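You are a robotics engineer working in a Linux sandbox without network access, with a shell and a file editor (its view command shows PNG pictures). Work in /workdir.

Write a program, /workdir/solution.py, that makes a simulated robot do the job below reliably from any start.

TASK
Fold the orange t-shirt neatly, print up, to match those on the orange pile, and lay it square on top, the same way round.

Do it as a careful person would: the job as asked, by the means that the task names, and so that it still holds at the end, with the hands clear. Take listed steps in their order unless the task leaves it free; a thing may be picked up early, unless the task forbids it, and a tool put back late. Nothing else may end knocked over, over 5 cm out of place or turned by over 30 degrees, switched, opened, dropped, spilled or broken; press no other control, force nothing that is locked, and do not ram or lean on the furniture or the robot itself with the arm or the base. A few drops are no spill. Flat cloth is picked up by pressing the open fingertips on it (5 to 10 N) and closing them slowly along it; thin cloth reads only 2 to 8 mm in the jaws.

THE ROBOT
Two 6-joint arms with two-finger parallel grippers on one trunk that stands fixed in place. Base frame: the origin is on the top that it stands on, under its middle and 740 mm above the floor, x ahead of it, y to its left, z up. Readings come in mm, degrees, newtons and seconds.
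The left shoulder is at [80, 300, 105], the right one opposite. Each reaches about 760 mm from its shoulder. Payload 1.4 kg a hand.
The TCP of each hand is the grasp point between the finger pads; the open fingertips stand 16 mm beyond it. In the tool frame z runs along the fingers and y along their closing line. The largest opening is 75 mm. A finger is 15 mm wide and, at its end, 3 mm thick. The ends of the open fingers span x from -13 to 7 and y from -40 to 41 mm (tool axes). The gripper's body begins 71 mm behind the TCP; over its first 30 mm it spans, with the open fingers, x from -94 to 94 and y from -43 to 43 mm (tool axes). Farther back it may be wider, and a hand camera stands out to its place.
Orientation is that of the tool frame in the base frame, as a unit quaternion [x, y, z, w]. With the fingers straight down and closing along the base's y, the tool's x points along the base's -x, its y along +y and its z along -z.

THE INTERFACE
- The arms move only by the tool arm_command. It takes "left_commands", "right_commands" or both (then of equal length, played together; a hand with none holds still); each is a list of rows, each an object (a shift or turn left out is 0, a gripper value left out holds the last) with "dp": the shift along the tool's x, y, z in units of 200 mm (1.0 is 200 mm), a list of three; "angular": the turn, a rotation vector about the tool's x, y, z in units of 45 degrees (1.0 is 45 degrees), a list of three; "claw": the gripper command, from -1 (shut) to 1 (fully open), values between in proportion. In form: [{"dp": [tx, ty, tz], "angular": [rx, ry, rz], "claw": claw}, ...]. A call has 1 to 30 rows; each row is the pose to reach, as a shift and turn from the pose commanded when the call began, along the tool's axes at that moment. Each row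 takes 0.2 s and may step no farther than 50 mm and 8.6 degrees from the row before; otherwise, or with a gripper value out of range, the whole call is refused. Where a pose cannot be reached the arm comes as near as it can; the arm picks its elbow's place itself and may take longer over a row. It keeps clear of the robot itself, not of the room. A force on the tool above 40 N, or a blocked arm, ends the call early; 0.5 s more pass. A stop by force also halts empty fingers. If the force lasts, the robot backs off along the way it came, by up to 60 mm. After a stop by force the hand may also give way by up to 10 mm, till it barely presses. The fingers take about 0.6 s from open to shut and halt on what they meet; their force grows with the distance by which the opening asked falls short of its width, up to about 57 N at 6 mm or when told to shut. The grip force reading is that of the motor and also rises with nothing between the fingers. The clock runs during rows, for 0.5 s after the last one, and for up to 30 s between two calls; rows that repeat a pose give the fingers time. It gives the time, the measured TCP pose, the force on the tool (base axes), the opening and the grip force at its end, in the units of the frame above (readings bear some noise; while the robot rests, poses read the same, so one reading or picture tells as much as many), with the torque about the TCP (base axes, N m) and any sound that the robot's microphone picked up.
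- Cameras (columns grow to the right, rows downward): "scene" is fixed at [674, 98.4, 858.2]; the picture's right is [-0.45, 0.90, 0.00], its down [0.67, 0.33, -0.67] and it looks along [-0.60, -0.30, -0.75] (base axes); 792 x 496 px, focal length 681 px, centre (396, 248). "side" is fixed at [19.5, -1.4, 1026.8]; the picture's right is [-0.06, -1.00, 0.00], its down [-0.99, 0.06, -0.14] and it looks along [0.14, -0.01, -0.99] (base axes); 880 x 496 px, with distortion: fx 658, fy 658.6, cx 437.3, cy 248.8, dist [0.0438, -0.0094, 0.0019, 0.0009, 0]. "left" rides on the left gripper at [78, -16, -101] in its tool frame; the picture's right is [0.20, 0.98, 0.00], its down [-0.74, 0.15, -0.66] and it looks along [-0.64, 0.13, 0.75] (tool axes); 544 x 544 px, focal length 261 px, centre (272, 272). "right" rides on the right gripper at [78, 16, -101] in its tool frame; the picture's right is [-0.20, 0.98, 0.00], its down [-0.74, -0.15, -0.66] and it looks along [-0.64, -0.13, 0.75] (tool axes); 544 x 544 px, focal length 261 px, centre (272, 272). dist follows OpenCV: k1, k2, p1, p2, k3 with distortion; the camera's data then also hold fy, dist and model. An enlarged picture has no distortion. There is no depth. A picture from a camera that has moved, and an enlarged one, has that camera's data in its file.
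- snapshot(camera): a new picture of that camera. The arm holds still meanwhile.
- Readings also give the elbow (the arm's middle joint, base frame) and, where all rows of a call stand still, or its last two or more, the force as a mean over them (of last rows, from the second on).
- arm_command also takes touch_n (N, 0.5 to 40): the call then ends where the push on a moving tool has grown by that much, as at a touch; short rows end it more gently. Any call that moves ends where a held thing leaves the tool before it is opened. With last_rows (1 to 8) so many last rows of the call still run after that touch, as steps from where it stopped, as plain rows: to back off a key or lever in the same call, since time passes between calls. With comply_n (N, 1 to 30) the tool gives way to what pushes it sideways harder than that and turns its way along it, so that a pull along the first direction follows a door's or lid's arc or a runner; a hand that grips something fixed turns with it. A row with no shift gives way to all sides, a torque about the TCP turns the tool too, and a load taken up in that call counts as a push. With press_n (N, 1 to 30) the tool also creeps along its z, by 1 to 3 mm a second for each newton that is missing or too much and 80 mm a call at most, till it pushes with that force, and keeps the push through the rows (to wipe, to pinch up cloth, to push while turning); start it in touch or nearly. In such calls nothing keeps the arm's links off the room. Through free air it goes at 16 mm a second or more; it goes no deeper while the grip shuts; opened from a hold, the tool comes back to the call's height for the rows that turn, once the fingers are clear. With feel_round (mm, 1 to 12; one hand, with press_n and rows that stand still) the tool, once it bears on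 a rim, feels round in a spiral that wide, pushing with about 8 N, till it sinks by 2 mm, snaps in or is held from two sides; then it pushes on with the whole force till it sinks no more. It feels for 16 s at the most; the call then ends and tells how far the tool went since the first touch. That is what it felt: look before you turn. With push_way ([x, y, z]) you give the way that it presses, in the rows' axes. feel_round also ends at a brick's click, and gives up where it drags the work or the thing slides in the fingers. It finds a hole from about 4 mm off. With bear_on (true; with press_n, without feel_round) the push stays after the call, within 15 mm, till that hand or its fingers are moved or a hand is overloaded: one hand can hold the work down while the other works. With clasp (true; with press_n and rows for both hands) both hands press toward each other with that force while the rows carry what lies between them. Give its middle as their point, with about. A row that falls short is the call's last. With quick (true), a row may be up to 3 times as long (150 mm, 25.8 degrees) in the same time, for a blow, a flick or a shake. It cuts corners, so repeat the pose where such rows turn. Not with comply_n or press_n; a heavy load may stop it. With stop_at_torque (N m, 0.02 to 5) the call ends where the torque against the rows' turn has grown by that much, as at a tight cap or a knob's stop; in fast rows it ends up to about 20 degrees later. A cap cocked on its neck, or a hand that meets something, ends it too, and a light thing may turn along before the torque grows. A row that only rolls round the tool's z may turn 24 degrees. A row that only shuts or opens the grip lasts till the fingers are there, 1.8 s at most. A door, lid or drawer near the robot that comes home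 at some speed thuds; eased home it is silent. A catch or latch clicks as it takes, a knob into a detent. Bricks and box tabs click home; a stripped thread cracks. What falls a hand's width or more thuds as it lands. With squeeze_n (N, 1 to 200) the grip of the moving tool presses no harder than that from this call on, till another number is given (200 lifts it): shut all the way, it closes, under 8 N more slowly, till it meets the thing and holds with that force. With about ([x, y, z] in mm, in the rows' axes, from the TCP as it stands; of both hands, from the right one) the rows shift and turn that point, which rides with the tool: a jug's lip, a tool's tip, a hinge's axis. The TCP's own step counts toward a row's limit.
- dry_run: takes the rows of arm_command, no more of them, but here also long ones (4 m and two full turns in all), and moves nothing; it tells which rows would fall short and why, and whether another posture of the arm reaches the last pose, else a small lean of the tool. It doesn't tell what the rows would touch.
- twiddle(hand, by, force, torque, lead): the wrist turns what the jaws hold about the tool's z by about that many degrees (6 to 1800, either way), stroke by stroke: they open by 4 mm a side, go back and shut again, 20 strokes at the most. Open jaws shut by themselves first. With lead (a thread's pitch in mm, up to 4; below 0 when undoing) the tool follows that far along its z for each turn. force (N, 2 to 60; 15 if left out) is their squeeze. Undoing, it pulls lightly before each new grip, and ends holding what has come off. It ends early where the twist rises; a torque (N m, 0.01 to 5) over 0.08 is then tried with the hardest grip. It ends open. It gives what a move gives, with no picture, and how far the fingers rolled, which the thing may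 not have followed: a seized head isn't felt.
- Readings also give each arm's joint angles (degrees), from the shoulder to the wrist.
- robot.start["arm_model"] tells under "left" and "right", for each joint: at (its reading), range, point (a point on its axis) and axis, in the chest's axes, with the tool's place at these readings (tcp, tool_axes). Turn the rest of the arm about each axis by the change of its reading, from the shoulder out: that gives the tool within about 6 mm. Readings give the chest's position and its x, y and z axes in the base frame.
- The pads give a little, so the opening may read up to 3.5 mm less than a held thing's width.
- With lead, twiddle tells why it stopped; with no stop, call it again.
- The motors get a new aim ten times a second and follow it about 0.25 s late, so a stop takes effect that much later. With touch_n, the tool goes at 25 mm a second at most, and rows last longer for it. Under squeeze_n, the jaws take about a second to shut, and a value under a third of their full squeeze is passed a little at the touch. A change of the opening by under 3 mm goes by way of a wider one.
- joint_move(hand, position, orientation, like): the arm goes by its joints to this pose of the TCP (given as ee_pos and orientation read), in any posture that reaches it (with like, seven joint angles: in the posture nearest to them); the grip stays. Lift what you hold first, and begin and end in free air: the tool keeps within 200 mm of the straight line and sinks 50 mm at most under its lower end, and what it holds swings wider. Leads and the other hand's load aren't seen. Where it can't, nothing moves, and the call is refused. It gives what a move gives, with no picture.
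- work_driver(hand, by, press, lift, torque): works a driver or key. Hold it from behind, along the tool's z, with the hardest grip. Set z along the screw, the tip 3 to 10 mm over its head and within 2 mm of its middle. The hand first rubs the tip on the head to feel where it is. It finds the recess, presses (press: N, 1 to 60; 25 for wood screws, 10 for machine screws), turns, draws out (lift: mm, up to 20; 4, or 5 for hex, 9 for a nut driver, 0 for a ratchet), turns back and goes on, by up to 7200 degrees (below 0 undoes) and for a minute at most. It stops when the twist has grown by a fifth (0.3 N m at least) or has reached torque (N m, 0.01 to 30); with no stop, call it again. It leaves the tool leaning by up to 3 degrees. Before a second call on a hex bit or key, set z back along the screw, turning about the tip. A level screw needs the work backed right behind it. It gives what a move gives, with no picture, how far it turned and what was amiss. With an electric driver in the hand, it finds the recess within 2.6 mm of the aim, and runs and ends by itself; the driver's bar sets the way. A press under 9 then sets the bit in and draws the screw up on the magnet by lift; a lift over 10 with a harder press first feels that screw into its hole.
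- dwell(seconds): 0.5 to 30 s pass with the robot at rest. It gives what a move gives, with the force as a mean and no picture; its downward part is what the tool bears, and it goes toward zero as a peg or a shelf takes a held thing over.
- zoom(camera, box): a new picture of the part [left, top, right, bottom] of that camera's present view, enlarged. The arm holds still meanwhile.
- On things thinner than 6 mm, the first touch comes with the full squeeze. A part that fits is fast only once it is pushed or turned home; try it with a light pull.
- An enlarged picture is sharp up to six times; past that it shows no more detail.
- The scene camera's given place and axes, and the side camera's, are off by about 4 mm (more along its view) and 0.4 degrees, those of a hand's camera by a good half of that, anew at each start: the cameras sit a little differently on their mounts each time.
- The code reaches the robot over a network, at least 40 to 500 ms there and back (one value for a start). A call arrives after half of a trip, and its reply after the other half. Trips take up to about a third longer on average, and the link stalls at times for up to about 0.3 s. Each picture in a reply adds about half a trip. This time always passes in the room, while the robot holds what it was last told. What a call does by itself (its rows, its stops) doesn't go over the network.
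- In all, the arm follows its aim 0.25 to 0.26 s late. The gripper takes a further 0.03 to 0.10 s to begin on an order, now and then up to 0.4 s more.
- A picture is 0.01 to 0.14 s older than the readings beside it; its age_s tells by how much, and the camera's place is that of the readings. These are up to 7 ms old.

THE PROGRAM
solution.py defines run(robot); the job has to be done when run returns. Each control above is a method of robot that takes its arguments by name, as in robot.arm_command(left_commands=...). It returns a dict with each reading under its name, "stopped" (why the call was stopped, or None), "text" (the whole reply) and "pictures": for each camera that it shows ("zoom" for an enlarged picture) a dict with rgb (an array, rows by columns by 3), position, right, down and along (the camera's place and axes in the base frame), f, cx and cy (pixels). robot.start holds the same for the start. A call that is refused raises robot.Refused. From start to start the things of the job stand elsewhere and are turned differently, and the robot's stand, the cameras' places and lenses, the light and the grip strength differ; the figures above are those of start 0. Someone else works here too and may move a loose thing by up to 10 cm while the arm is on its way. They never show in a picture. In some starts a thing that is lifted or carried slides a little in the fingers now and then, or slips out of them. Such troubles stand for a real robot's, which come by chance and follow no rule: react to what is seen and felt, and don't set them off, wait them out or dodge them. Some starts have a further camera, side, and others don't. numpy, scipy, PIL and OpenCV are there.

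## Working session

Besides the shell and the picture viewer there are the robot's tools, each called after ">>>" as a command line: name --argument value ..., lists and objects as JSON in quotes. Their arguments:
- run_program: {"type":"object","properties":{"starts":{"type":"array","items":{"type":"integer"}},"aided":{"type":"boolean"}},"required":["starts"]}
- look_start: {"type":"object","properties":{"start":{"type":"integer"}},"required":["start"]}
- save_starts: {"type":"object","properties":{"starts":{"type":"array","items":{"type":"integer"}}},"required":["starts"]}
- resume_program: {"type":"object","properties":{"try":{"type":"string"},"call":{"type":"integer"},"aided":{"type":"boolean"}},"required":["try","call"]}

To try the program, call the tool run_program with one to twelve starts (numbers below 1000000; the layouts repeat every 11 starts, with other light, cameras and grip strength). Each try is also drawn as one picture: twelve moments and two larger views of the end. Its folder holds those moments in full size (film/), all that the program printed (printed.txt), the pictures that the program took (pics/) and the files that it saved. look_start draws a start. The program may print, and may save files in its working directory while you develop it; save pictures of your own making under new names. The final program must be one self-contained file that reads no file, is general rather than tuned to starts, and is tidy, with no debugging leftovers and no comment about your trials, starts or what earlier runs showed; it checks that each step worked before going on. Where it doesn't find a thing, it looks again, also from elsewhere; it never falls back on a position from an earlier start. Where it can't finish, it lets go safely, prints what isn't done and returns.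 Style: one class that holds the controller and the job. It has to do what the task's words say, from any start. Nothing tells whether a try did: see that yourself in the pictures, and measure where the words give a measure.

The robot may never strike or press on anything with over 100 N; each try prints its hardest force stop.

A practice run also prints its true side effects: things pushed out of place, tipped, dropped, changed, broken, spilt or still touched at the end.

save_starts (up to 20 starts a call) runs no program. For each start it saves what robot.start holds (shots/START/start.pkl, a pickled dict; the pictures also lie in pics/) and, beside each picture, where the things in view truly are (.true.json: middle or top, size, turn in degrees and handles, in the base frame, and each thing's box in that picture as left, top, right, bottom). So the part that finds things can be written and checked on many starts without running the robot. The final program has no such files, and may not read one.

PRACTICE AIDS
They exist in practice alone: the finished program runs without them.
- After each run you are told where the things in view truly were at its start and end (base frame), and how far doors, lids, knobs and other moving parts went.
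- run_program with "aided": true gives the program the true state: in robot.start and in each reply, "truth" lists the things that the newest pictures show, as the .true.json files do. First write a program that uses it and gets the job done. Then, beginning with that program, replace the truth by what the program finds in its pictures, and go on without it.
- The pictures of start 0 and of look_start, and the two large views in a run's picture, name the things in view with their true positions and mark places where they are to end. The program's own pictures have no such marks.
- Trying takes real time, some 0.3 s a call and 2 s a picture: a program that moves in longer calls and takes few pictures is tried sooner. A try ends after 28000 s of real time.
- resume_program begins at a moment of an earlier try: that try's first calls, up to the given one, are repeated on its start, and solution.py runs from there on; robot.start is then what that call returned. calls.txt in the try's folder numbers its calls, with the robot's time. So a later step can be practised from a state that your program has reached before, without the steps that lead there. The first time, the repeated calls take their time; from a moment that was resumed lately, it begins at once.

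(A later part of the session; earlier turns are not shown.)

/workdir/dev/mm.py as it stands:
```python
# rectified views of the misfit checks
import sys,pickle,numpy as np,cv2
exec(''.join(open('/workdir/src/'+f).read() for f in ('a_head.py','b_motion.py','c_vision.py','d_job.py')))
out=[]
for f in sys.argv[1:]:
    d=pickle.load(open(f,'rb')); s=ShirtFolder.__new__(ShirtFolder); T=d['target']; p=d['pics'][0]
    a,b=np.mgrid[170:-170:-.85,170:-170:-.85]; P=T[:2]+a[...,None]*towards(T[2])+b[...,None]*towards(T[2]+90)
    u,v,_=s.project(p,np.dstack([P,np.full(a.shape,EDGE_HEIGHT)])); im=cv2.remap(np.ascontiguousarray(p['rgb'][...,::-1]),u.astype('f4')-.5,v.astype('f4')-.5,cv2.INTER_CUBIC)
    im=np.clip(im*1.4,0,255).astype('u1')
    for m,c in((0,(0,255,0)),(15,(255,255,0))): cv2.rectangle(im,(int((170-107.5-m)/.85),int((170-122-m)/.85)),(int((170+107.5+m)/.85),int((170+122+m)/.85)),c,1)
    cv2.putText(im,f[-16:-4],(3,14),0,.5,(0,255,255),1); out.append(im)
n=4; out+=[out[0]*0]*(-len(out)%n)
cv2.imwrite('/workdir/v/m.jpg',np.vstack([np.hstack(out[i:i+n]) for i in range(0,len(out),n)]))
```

>>> run_program --starts '[89,90,91,92,93,94,95,96,97,98,99]' --aided false

```text
start 89: the program ran to its end; ended at 1368 s after 753 calls; force stops 0; side effects: none; picture: runs/042_start89/film.png
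truly, at the start (base frame, mm): orange t-shirt middle [162.0, -102.0, 30.0], its own corners (two of the hem, then the upper outer ends) [[82.0, -91.0, 2.0], [154.0, -132.0, 4.0], [160.0, -189.0, 1.0], [96.0, -20.0, 1.0]], the middle of its top edge [263.0, -115.0, 9.0], 18% lying open; folded orange t-shirt middle [112.0, -540.0, 10.0], turned -63.0 degrees; folded orange t-shirt middle [106.0, -549.0, 31.0], turned -60.0 degrees
truly, at the end (base frame, mm): orange t-shirt middle [80.0, -561.0, 53.0], its own corners (two of the hem, then the upper outer ends) [[157.0, -514.0, 50.0], [159.0, -529.0, 43.0], [54.0, -544.0, 42.0], [127.0, -589.0, 51.0]], the middle of its top edge [198.0, -496.0, 44.0], 28% lying open; folded orange t-shirt middle [105.0, -551.0, 31.0], turned -57.0 degrees
Trouble 214: prepare the shirt did not fold neatly in half
Trouble 388: prepare the shirt did not fold neatly in half
Trouble 616: prepare the shirt did not fold neatly in half
lie 16 [12 11  4]
lie 6 [-3  3  1]
lie 8 [0 4 0]
square True at 1188
t 1367.5
The shirt lies folded on its pile.

start 90: the program ran to its end; ended at 608 s after 304 calls; force stops 0; side effects: none; picture: runs/042_start90/film.png
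truly, at the start (base frame, mm): orange t-shirt middle [183.0, -132.0, 30.0], its own corners (two of the hem, then the upper outer ends) [[120.0, -82.0, 2.0], [161.0, -153.0, 4.0], [137.0, -205.0, 1.0], [168.0, -28.0, 1.0]], the middle of its top edge [264.0, -194.0, 9.0], 18% lying open; folded orange t-shirt middle [134.0, -554.0, 10.0], turned -89.0 degrees; folded orange t-shirt middle [123.0, -561.0, 31.0], turned -87.0 degrees
truly, at the end (base frame, mm): orange t-shirt middle [121.0, -566.0, 52.0], its own corners (two of the hem, then the upper outer ends) [[221.0, -502.0, 53.0], [222.0, -579.0, 45.0], [132.0, -561.0, 45.0], [150.0, -587.0, 50.0]], the middle of its top edge [245.0, -566.0, 46.0], 31% lying open; folded orange t-shirt middle [136.0, -557.0, 31.0], turned -86.0 degrees; folded orange t-shirt middle [147.0, -554.0, 10.0], turned -88.0 degrees
lie 17 [ 5 -5  0]
lie 15 [ 4 -2  2]
lie 17 [-1 -1 -1]
lie 17 [ 0 -1 -1]
square True at 507
t 607.4
The shirt lies folded on its pile.

start 91: the program ran to its end; ended at 1556 s after 862 calls; force stops 5, the hardest at 40 N; side effects: club tee is still touched; picture: runs/042_start91/film.png
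truly, at the start (base frame, mm): orange t-shirt middle [195.0, -38.0, 30.0], its own corners (two of the hem, then the upper outer ends) [[123.0, -3.0, 2.0], [179.0, -64.0, 4.0], [167.0, -120.0, 1.0], [158.0, 60.0, 1.0]], the middle of its top edge [288.0, -81.0, 9.0], 17% lying open; folded orange t-shirt middle [202.0, -584.0, 10.0], turned -105.0 degrees; folded orange t-shirt middle [192.0, -582.0, 31.0], turned -103.0 degrees
truly, at the end (base frame, mm): orange t-shirt middle [417.0, -19.0, 9.0], its own corners (two of the hem, then the upper outer ends) [[539.0, -165.0, 44.0], [512.0, 156.0, 6.0], [402.0, 233.0, 7.0], [404.0, -167.0, 1.0]], the middle of its top edge [535.0, -10.0, 2.0], 48% lying open
Trouble 239: prepare the shirt did not fold neatly in half
lie 15 [ 8 10  2]
lie 24 [-6  1  0]
lie 24 [-2  0 -1]
lie 26 [ 0 -1 -1]
lie 27 [ 0  0 -2]
square False at 598
Trouble 858: prepare a move ended early (stopped in row 5 (left hand): the arm was blocked; the commanded pose is now the
Trouble 935: prepare a move ended early (stopped in row 5 (left hand): the arm was blocked; the commanded pose is now the
Trouble 1024: prepare a move ended early (stopped in row 5 (left hand): the arm was blocked; the commanded pose is now the
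Trouble 1234: prepare a move ended early (stopped in row 5 (left hand): the arm was blocked; the commanded pose is now the
Trouble 1340: prepare a move ended early (stopped in row 5 (left hand): the arm was blocked; the commanded pose is now the
Trouble 1388: prepare a move ended early (stopped in row 5 (left hand): the arm was blocked; the commanded pose is now the
Trouble 1491: prepare a move ended early (stopped in row 19 (left hand): the arm was blocked; the commanded pose is now th
Trouble 1514: prepare a move ended early (stopped in row 14 (left hand): the arm was blocked; the commanded pose is now th
out of time

start 92: the program ran to its end; ended at 530 s after 270 calls; force stops 0; side effects: none; picture: runs/042_start92/film.png
truly, at the start (base frame, mm): orange t-shirt middle [198.0, 67.0, 30.0], its own corners (two of the hem, then the upper outer ends) [[278.0, 77.0, 2.0], [198.0, 98.0, 4.0], [178.0, 151.0, 1.0], [282.0, 4.0, 1.0]], the middle of its top edge [97.0, 53.0, 9.0], 17% lying open; folded orange t-shirt middle [271.0, 509.0, 31.0], turned 92.0 degrees; folded orange t-shirt middle [263.0, 504.0, 10.0], turned 89.0 degrees; flash card pack middle [319.0, -685.0, 9.0], turned 97.0 degrees
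truly, at the end (base frame, mm): orange t-shirt middle [268.0, 492.0, 55.0], its own corners (two of the hem, then the upper outer ends) [[181.0, 399.0, 47.0], [172.0, 499.0, 44.0], [254.0, 441.0, 42.0], [226.0, 527.0, 61.0]], the middle of its top edge [145.0, 484.0, 36.0], 27% lying open; folded orange t-shirt middle [269.0, 488.0, 31.0], turned 90.0 degrees; folded orange t-shirt middle [265.0, 490.0, 10.0], turned 89.0 degrees
lie 15 [-6  1  4]
lie 16 [ 7  0 -3]
lie 13 [-3  1  2]
lie 16 [1 1 4]
square True at 435
t 530.2
The shirt lies folded on its pile.

start 93: the program ran to its end; ended at 416 s after 265 calls; force stops 0; side effects: none; picture: runs/042_start93/film.png
truly, at the start (base frame, mm): orange t-shirt middle [221.0, -67.0, 30.0], its own corners (two of the hem, then the upper outer ends) [[142.0, -79.0, 2.0], [222.0, -98.0, 4.0], [244.0, -150.0, 1.0], [135.0, -7.0, 1.0]], the middle of its top edge [322.0, -50.0, 9.0], 18% lying open; folded orange t-shirt middle [193.0, -545.0, 10.0], turned -62.0 degrees; folded orange t-shirt middle [187.0, -554.0, 31.0], turned -59.0 degrees
truly, at the end (base frame, mm): orange t-shirt middle [176.0, -555.0, 58.0], its own corners (two of the hem, then the upper outer ends) [[255.0, -452.0, 43.0], [187.0, -503.0, 46.0], [190.0, -522.0, 42.0], [214.0, -575.0, 55.0]], the middle of its top edge [289.0, -494.0, 50.0], 28% lying open; folded orange t-shirt middle [192.0, -546.0, 31.0], turned -61.0 degrees; folded orange t-shirt middle [196.0, -545.0, 10.0], turned -63.0 degrees
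lie 13 [-4  7  0]
lie 9 [1 1 0]
lie 8 [ 1  2 -1]
square True at 312
t 415.7
The shirt lies folded on its pile.

start 94: the program ran to its end; ended at 591 s after 313 calls; force stops 0; side effects: none; picture: runs/042_start94/film.png
truly, at the start (base frame, mm): orange t-shirt middle [213.0, -55.0, 30.0], its own corners (two of the hem, then the upper outer ends) [[132.0, -50.0, 2.0], [207.0, -85.0, 4.0], [218.0, -141.0, 1.0], [141.0, 22.0, 1.0]], the middle of its top edge [315.0, -59.0, 9.0], 18% lying open; folded orange t-shirt middle [217.0, -523.0, 10.0], turned -77.0 degrees; folded orange t-shirt middle [207.0, -536.0, 31.0], turned -74.0 degrees
truly, at the end (base frame, mm): orange t-shirt middle [173.0, -515.0, 55.0], its own corners (two of the hem, then the upper outer ends) [[253.0, -463.0, 50.0], [251.0, -484.0, 43.0], [216.0, -466.0, 43.0], [180.0, -566.0, 55.0]], the middle of its top edge [284.0, -455.0, 43.0], 27% lying open; folded orange t-shirt middle [196.0, -514.0, 31.0], turned -72.0 degrees; folded orange t-shirt middle [203.0, -505.0, 10.0], turned -73.0 degrees
lie 24 [ 24 -13   4]
lie 10 [9 0 3]
lie 10 [5 0 1]
square True at 444
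t 591.0
The shirt lies folded on its pile.

start 95: the program ran to its end; ended at 538 s after 298 calls; force stops 0; side effects: none; picture: runs/042_start95/film.png
truly, at the start (base frame, mm): orange t-shirt middle [207.0, -116.0, 30.0], its own corners (two of the hem, then the upper outer ends) [[134.0, -82.0, 2.0], [191.0, -142.0, 4.0], [180.0, -198.0, 1.0], [169.0, -19.0, 1.0]], the middle of its top edge [301.0, -158.0, 9.0], 18% lying open; folded orange t-shirt middle [248.0, -518.0, 10.0], turned -93.0 degrees; folded orange t-shirt middle [240.0, -520.0, 31.0], turned -91.0 degrees
truly, at the end (base frame, mm): orange t-shirt middle [212.0, -518.0, 57.0], its own corners (two of the hem, then the upper outer ends) [[308.0, -435.0, 70.0], [303.0, -529.0, 45.0], [257.0, -484.0, 42.0], [244.0, -532.0, 51.0]], the middle of its top edge [319.0, -523.0, 44.0], 27% lying open; folded orange t-shirt middle [231.0, -523.0, 31.0], turned -88.0 degrees; folded orange t-shirt middle [235.0, -525.0, 10.0], turned -92.0 degrees
lie 7 [ 2 -3 -3]
lie 14 [-7  2 -1]
square True at 425
t 537.4
The shirt lies folded on its pile.

start 96: the program ran to its end; ended at 653 s after 297 calls; force stops 0; side effects: none; picture: runs/042_start96/film.png
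truly, at the start (base frame, mm): orange t-shirt middle [135.0, -49.0, 30.0], its own corners (two of the hem, then the upper outer ends) [[72.0, 1.0, 2.0], [113.0, -70.0, 4.0], [89.0, -122.0, 1.0], [120.0, 55.0, 1.0]], the middle of its top edge [216.0, -111.0, 9.0], 18% lying open; folded orange t-shirt middle [186.0, -492.0, 10.0], turned -76.0 degrees; folded orange t-shirt middle [176.0, -505.0, 31.0], turned -73.0 degrees
truly, at the end (base frame, mm): orange t-shirt middle [156.0, -507.0, 55.0], its own corners (two of the hem, then the upper outer ends) [[217.0, -401.0, 50.0], [286.0, -543.0, 43.0], [192.0, -486.0, 47.0], [185.0, -524.0, 47.0]], the middle of its top edge [268.0, -458.0, 43.0], 29% lying open; folded orange t-shirt middle [167.0, -503.0, 31.0], turned -69.0 degrees; folded orange t-shirt middle [176.0, -499.0, 10.0], turned -71.0 degrees
lie 20 [ 5 -8 -2]
lie 9 [-1 -1  0]
lie 11 [-1  2  1]
square True at 518
t 652.5
The shirt lies folded on its pile.

start 97: the program ran to its end; ended at 598 s after 307 calls; force stops 0; side effects: club tee is still touched; picture: runs/042_start97/film.png
truly, at the start (base frame, mm): orange t-shirt middle [231.0, -126.0, 30.0], its own corners (two of the hem, then the upper outer ends) [[152.0, -138.0, 2.0], [232.0, -157.0, 4.0], [254.0, -209.0, 1.0], [145.0, -66.0, 1.0]], the middle of its top edge [332.0, -109.0, 9.0], 18% lying open; folded orange t-shirt middle [121.0, -565.0, 10.0], turned -113.0 degrees; folded orange t-shirt middle [111.0, -567.0, 31.0], turned -110.0 degrees
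truly, at the end (base frame, mm): orange t-shirt middle [109.0, -543.0, 53.0], its own corners (two of the hem, then the upper outer ends) [[230.0, -531.0, 51.0], [169.0, -577.0, 43.0], [153.0, -537.0, 42.0], [103.0, -588.0, 51.0]], the middle of its top edge [235.0, -584.0, 43.0], 30% lying open; folded orange t-shirt middle [128.0, -549.0, 31.0], turned -112.0 degrees; folded orange t-shirt middle [134.0, -547.0, 10.0], turned -114.0 degrees
lie 18 [3 1 2]
lie 14 [-1  1  1]
lie 16 [-3 11  1]
square True at 496
t 598.1
The shirt lies folded on its pile.

start 98: the program ran to its end; ended at 603 s after 347 calls; force stops 0; side effects: none; picture: runs/042_start98/film.png
truly, at the start (base frame, mm): orange t-shirt middle [189.0, -148.0, 30.0], its own corners (two of the hem, then the upper outer ends) [[115.0, -117.0, 2.0], [174.0, -175.0, 4.0], [165.0, -232.0, 1.0], [147.0, -52.0, 1.0]], the middle of its top edge [284.0, -187.0, 9.0], 18% lying open; folded orange t-shirt middle [186.0, -527.0, 10.0], turned -62.0 degrees; folded orange t-shirt middle [180.0, -536.0, 31.0], turned -60.0 degrees
truly, at the end (base frame, mm): orange t-shirt middle [169.0, -531.0, 54.0], its own corners (two of the hem, then the upper outer ends) [[215.0, -415.0, 56.0], [288.0, -524.0, 43.0], [187.0, -513.0, 42.0], [217.0, -530.0, 50.0]], the middle of its top edge [272.0, -464.0, 43.0], 31% lying open; folded orange t-shirt middle [176.0, -526.0, 31.0], turned -59.0 degrees; folded orange t-shirt middle [183.0, -523.0, 10.0], turned -61.0 degrees
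lie 19 [ 5 -9  0]
lie 15 [ 0 -1  0]
lie 13 [2 0 0]
lie 13 [0 2 0]
square True at 467
t 603.4
The shirt lies folded on its pile.

start 99: the program ran to its end; ended at 529 s after 299 calls; force stops 0; side effects: none; picture: runs/042_start99/film.png
truly, at the start (base frame, mm): orange t-shirt middle [146.0, 12.0, 30.0], its own corners (two of the hem, then the upper outer ends) [[224.0, -6.0, 2.0], [156.0, 41.0, 4.0], [154.0, 98.0, 1.0], [205.0, -75.0, 1.0]], the middle of its top edge [46.0, 32.0, 9.0], 18% lying open; folded orange t-shirt middle [205.0, 520.0, 31.0], turned 90.0 degrees; folded orange t-shirt middle [196.0, 516.0, 10.0], turned 88.0 degrees
truly, at the end (base frame, mm): orange t-shirt middle [215.0, 509.0, 52.0], its own corners (two of the hem, then the upper outer ends) [[96.0, 408.0, 35.0], [140.0, 520.0, 43.0], [232.0, 504.0, 47.0], [218.0, 518.0, 46.0]], the middle of its top edge [85.0, 487.0, 48.0], 30% lying open; folded orange t-shirt middle [209.0, 515.0, 31.0], turned 92.0 degrees; folded orange t-shirt middle [202.0, 511.0, 10.0], turned 93.0 degrees
lie 22 [ 9 -7  4]
lie 15 [4 0 1]
lie 15 [4 4 2]
square True at 445
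t 528.9
The shirt lies folded on its pile.
```

```bash
cd /workdir; cp solution.py sol_042_logger.py; cat src/{a_head,b_motion,c_vision,d_job}.py > solution.py; python3 -c "import solution; print('ok', solution.run)"; tail -5 solution.py; tail -14 runs/042_start97/log.txt | cut -c1-260; grep -n "def job" -A48 src/d_job.py; timeout 25 python3 dev/mm.py $(for s in 89 90 92 93 94 95 96 97 98 99; do ls runs/042_start$s/m*.pkl | tail -1; done)
```

```text
ok <function run at 0x7f95f36f5300>
        print(f'Not done: {undone}.' if undone else 'The shirt lies folded on its pile.')


def run(robot):
    ShirtFolder(robot).run()
#296 feel_table/feel_table 1 t=576/2841 r[423, -551, 18] F[4, -4, 9] w74.8 
   floor 2.0
#297 push/push 5 t=578/2842 r[423, -551, 43] F[-1, 0, 1] w74.8 
#298 push/push 3 t=579/2845 r[383, -548, 29] F[7, -4, 1] w74.8 
#299 push/push 3 t=580/2852 r[346, -553, 27] F[6, -5, 0] w74.8 
#300 push/push 3 t=582/2859 r[306, -557, 25] F[5, -4, 2] w74.8 
#301 push/push 3 t=583/2867 r[265, -559, 25] F[4, -3, 0] w74.8 
#302 push/push 4 t=585/2874 r[295, -561, 128] F[-1, 2, -1] w74.8 
#303 overlook/swing 22 t=590/2893 r[51, -567, 255] F[-1, -3, 3] w74.8 
   read [92.7, -510.3] -20.5
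#305 locate_top/swing 15 t=594/2912 r[98, -536, 133] F[0, 0, 2] w74.8 
   read [81.2, -507.5] -21.9
   located [136.5, -544.3, -22.5]
#307 slide_pile/swing 13 t=598/2930 r[320, -347, 357] F[-1, 0, -7] w44.9 
651:    def job(self):
652-        """Fold and stack the shirt, afresh where it does not come out right; gives what is left undone."""
653-        self.recover()
654-        self.survey_table()
655-        if not any(self.attempt(self.find_pile) for _ in range(2)):
656-            return 'the pile was not found, so the shirt is not folded'
657-        for attempt in range(16):
658-            if not self.in_time():
659-                break
660-            half = self.attempt(self.prepare, attempt)
661-            if not half:
662-                continue
663-            square = self.try_stacking(half)
664-            again = not square and self.in_time()
665-            if again:
666-                any(self.attempt(self.clear_pile) for _ in range(3))
667-            if self.home is not None and not any(self.attempt(self.return_pile) for _ in range(3)):
668-                return 'the pile is not back in its place' + ('' if square else ', and the shirt is not square on it')
669-            if not again:
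670-                return None if square else 'the shirt does not lie square on the pile'
671-        return 'the shirt could not be folded neatly and is not on the pile'
672-
673-    def run(self):
674-        try:
675-            undone = self.job()
676-        except (RuntimeError, self.robot.Refused) as trouble:
677-            undone = f'the work was broken off: {trouble}'
678-            with suppress(RuntimeError, self.robot.Refused):
679-                self.recover()
680-        print(f'Not done: {undone}.' if undone else 'The shirt lies folded on its pile.')
681-
682-
683-def run(robot):
684-    ShirtFolder(robot).run()
```

View /workdir/runs/042_start97/film.png

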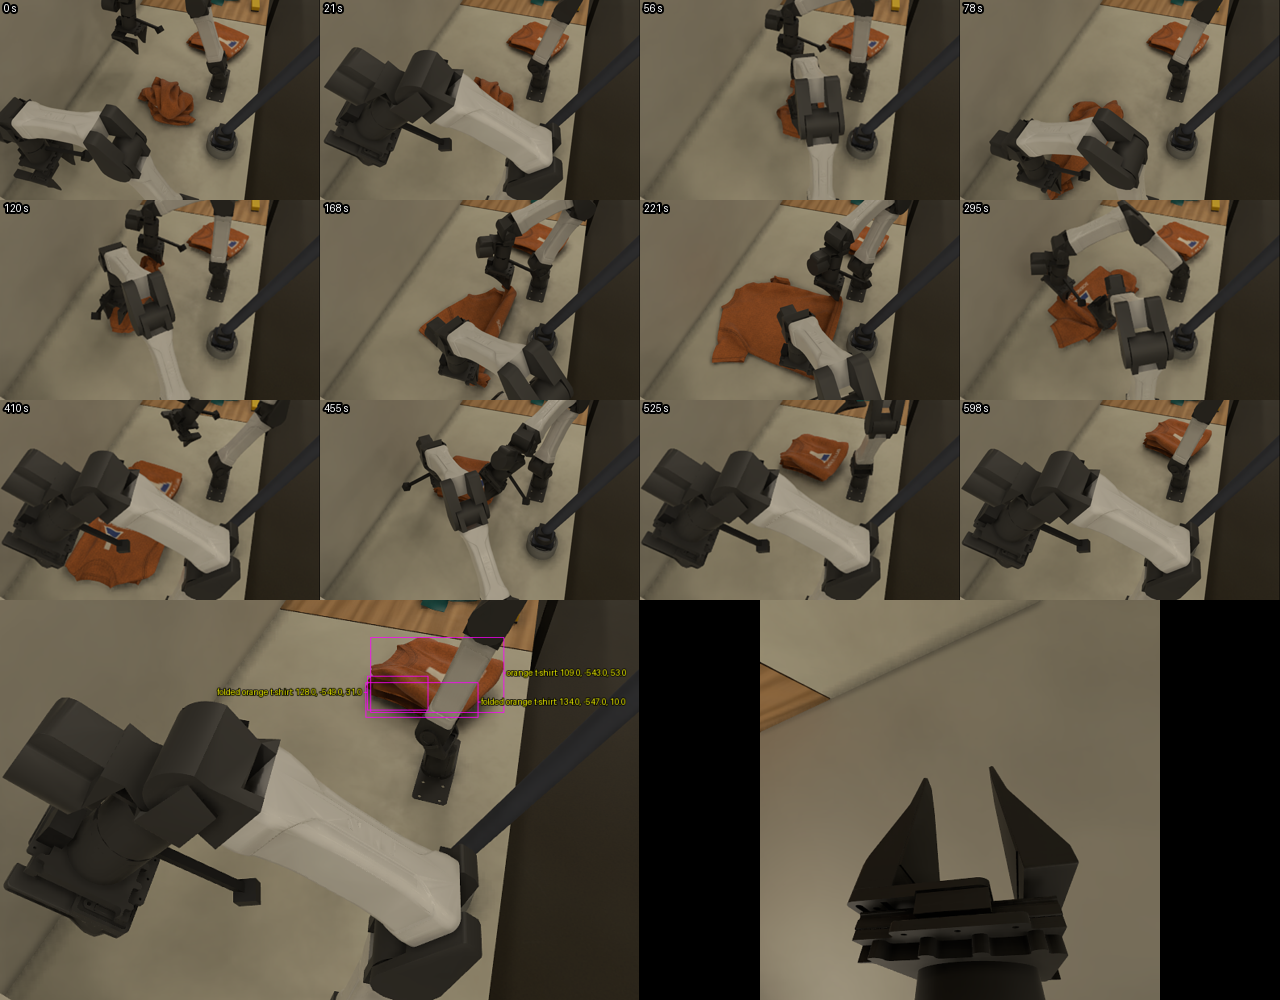

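View /workdir/v/m.jpg

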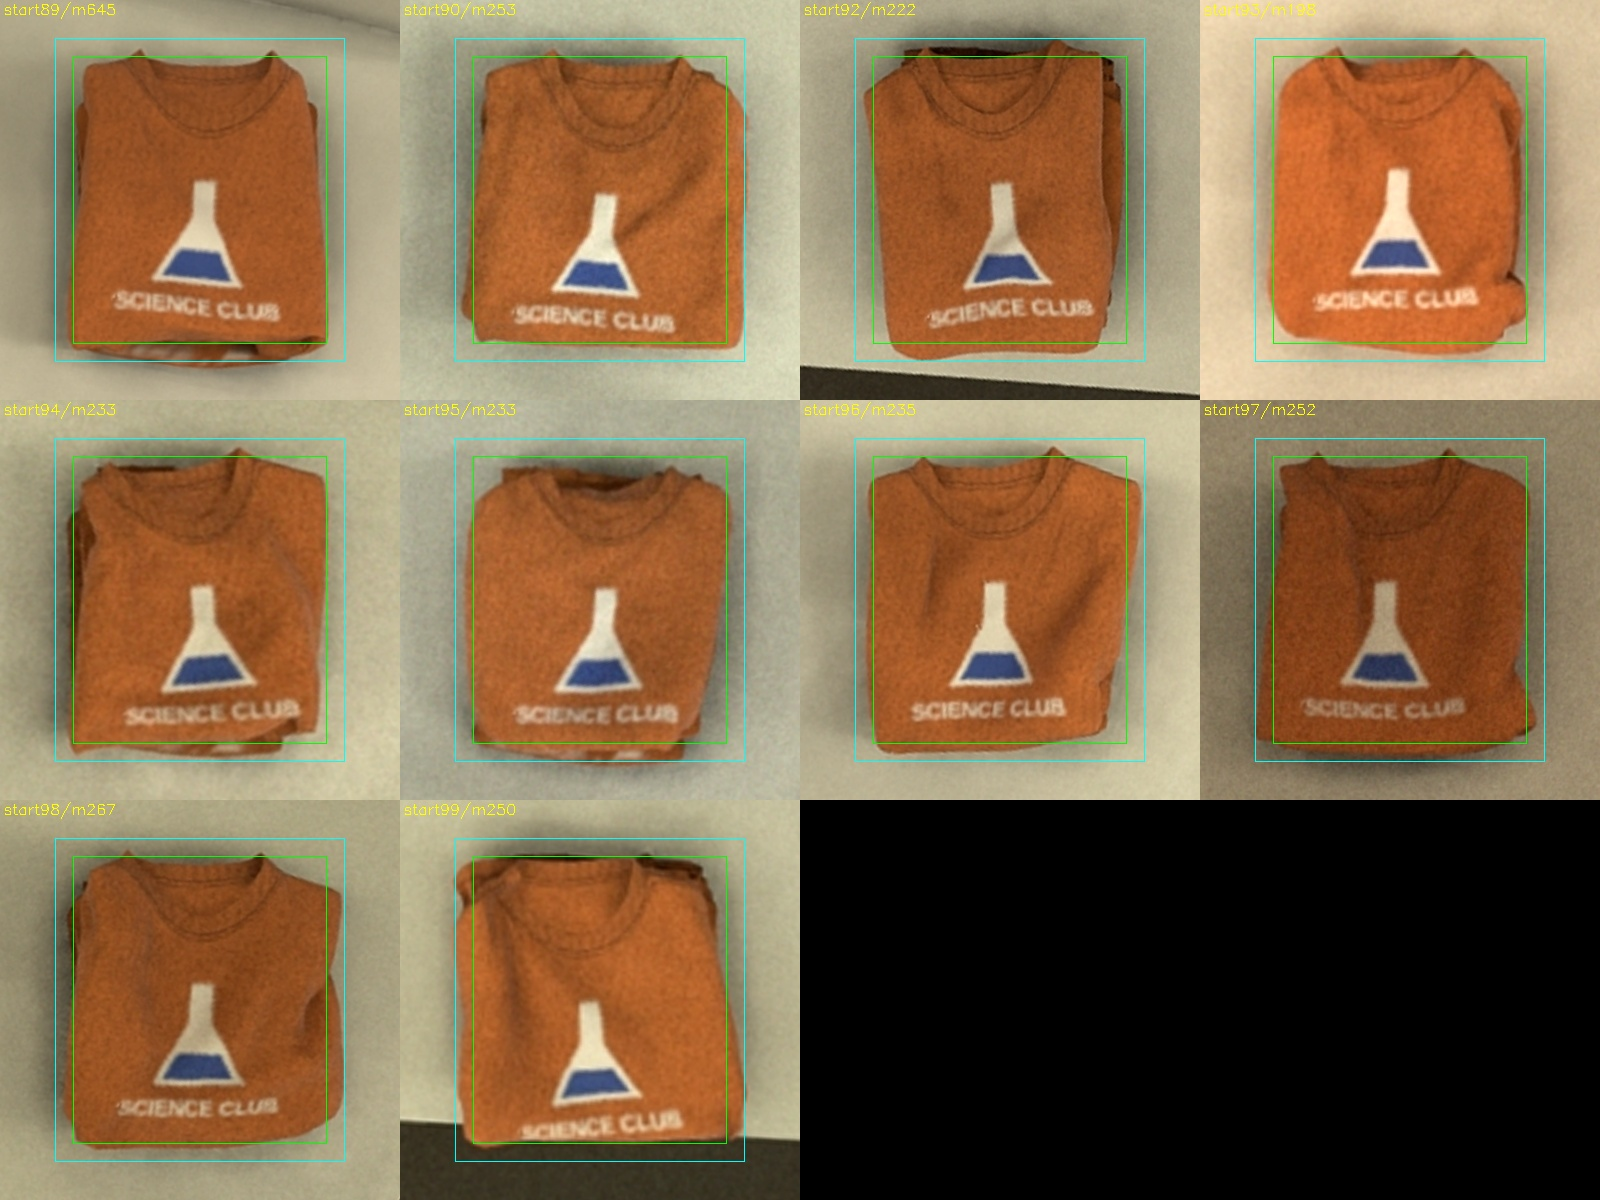

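```bash
cd /workdir; n=$(wc -c < solution.py); head -c $n sol_042_logger.py | cmp - solution.py && echo "final = tested file minus logger"; grep -nE "open\(|pickle|imwrite|truth|\.say\(" solution.py | head; python3 - <<'E'
import numpy as np
D={89:((80,-561),(198,-496),(105,-551),-57,(106,-549)),90:((121,-566),(245,-566),(136,-557),-86,(123,-561)),92:((268,492),(145,484),(269,488),90,(271,509)),93:((176,-555),(289,-494),(192,-546),-61,(187,-554)),94:((173,-515),(284,-455),(196,-514),-72,(207,-536)),95:((212,-518),(319,-523),(231,-523),-88,(240,-520)),96:((156,-507),(268,-458),(167,-503),-69,(176,-505)),97:((109,-543),(235,-584),(128,-549),-112,(111,-567)),98:((169,-531),(272,-464),(176,-526),-59,(180,-536)),99:((215,509),(85,487),(209,515),92,(205,520))}
for s,(m,c,p,y,p0) in D.items():
    a=np.radians(y+90);R=np.array([[np.cos(a),np.sin(a)],[-np.sin(a),np.cos(a)]])
    print(s,'mid',np.int_(R@(np.array(m)-p)),'collar',np.int_(R@(np.array(c)-p)),'pile moved',int(np.hypot(*(np.array(p)-p0))))
E
grep -ilE "slip|left the tool|leaves the tool|thud" runs/042_start*/log.txt; grep -iE "slip|left the|thud" runs/042_start*/log.txt | cut -c1-170 | head -8
```

```text
final = tested file minus logger
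89 mid [-26   5] collar [107  -4] pile moved 2
90 mid [-15  -7] collar [108 -16] pile moved 13
92 mid [ 1 -4] collar [124   4] pile moved 21
93 mid [-18   0] collar [110  -1] pile moved 9
94 mid [-22   6] collar [101  28] pile moved 24
95 mid [-18   5] collar [87 -3] pile moved 9
96 mid [-11   0] collar [110   5] pile moved 9
97 mid [-19  -1] collar [112   7] pile moved 24
98 mid [-8  0] collar [114   3] pile moved 10
99 mid [-5  6] collar [124  23] pile moved 6
runs/042_start89/log.txt
runs/042_start91/log.txt
runs/042_start94/log.txt
runs/042_start89/log.txt:#175 pinch/pinch 16 t=350/2079 l[400, -5, 22] F[0, 0, 1] w12.6 r[222, -65, 16] F[0, 0, 1] w8.6 ['stopped in row 10 (left hand): the held thing le
runs/042_start89/log.txt:#206 pinch/pinch 17 t=402/2327 l[440, 40, 25] F[1, 0, 3] w21.2 ['stopped in row 9 (left hand): the held thing left the tool; the commanded pose i
runs/042_start91/log.txt:#43 pinch/pinch 17 t=85/524 l[334, -66, 47] F[2, -2, 0] w0.0 ['stopped in row 17 (left hand): the held thing left the tool; the commanded pose is
runs/042_start91/log.txt:#784 pinch/pinch 17 t=1401/5788 l[495, 179, 20] F[0, 0, 1] w9.9 ['stopped in row 10 (left hand): the held thing left the tool; the commanded pose
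runs/042_start94/log.txt:#18 pinch/pinch 17 t=29/43 r[306, -70, 25] F[0, 0, 2] w12.6 ['stopped in row 10 (right hand): the held thing left the tool; the commanded pose is
```

View /workdir/runs/042_start91/film.png

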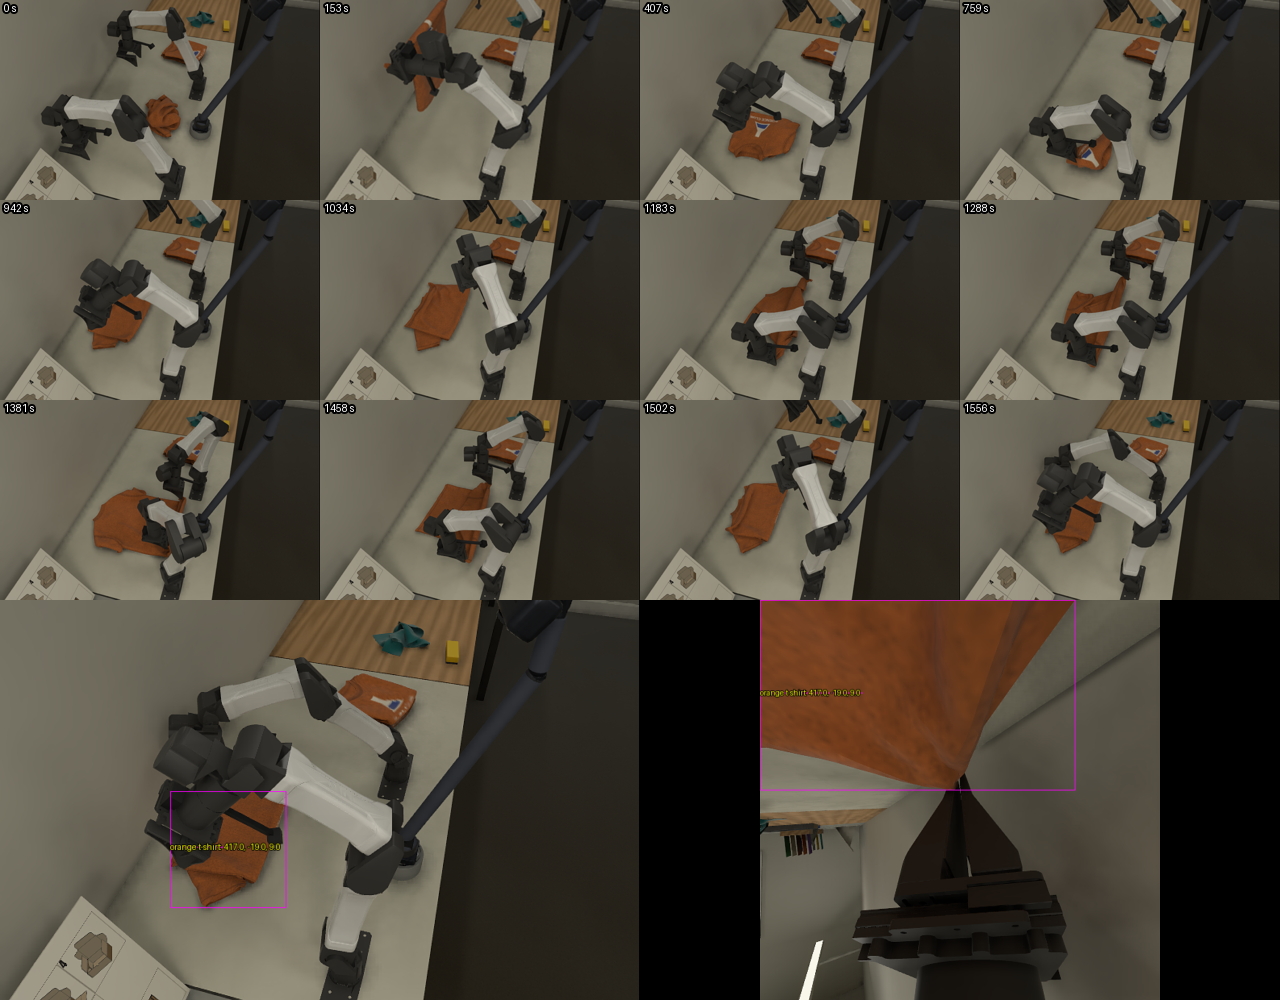

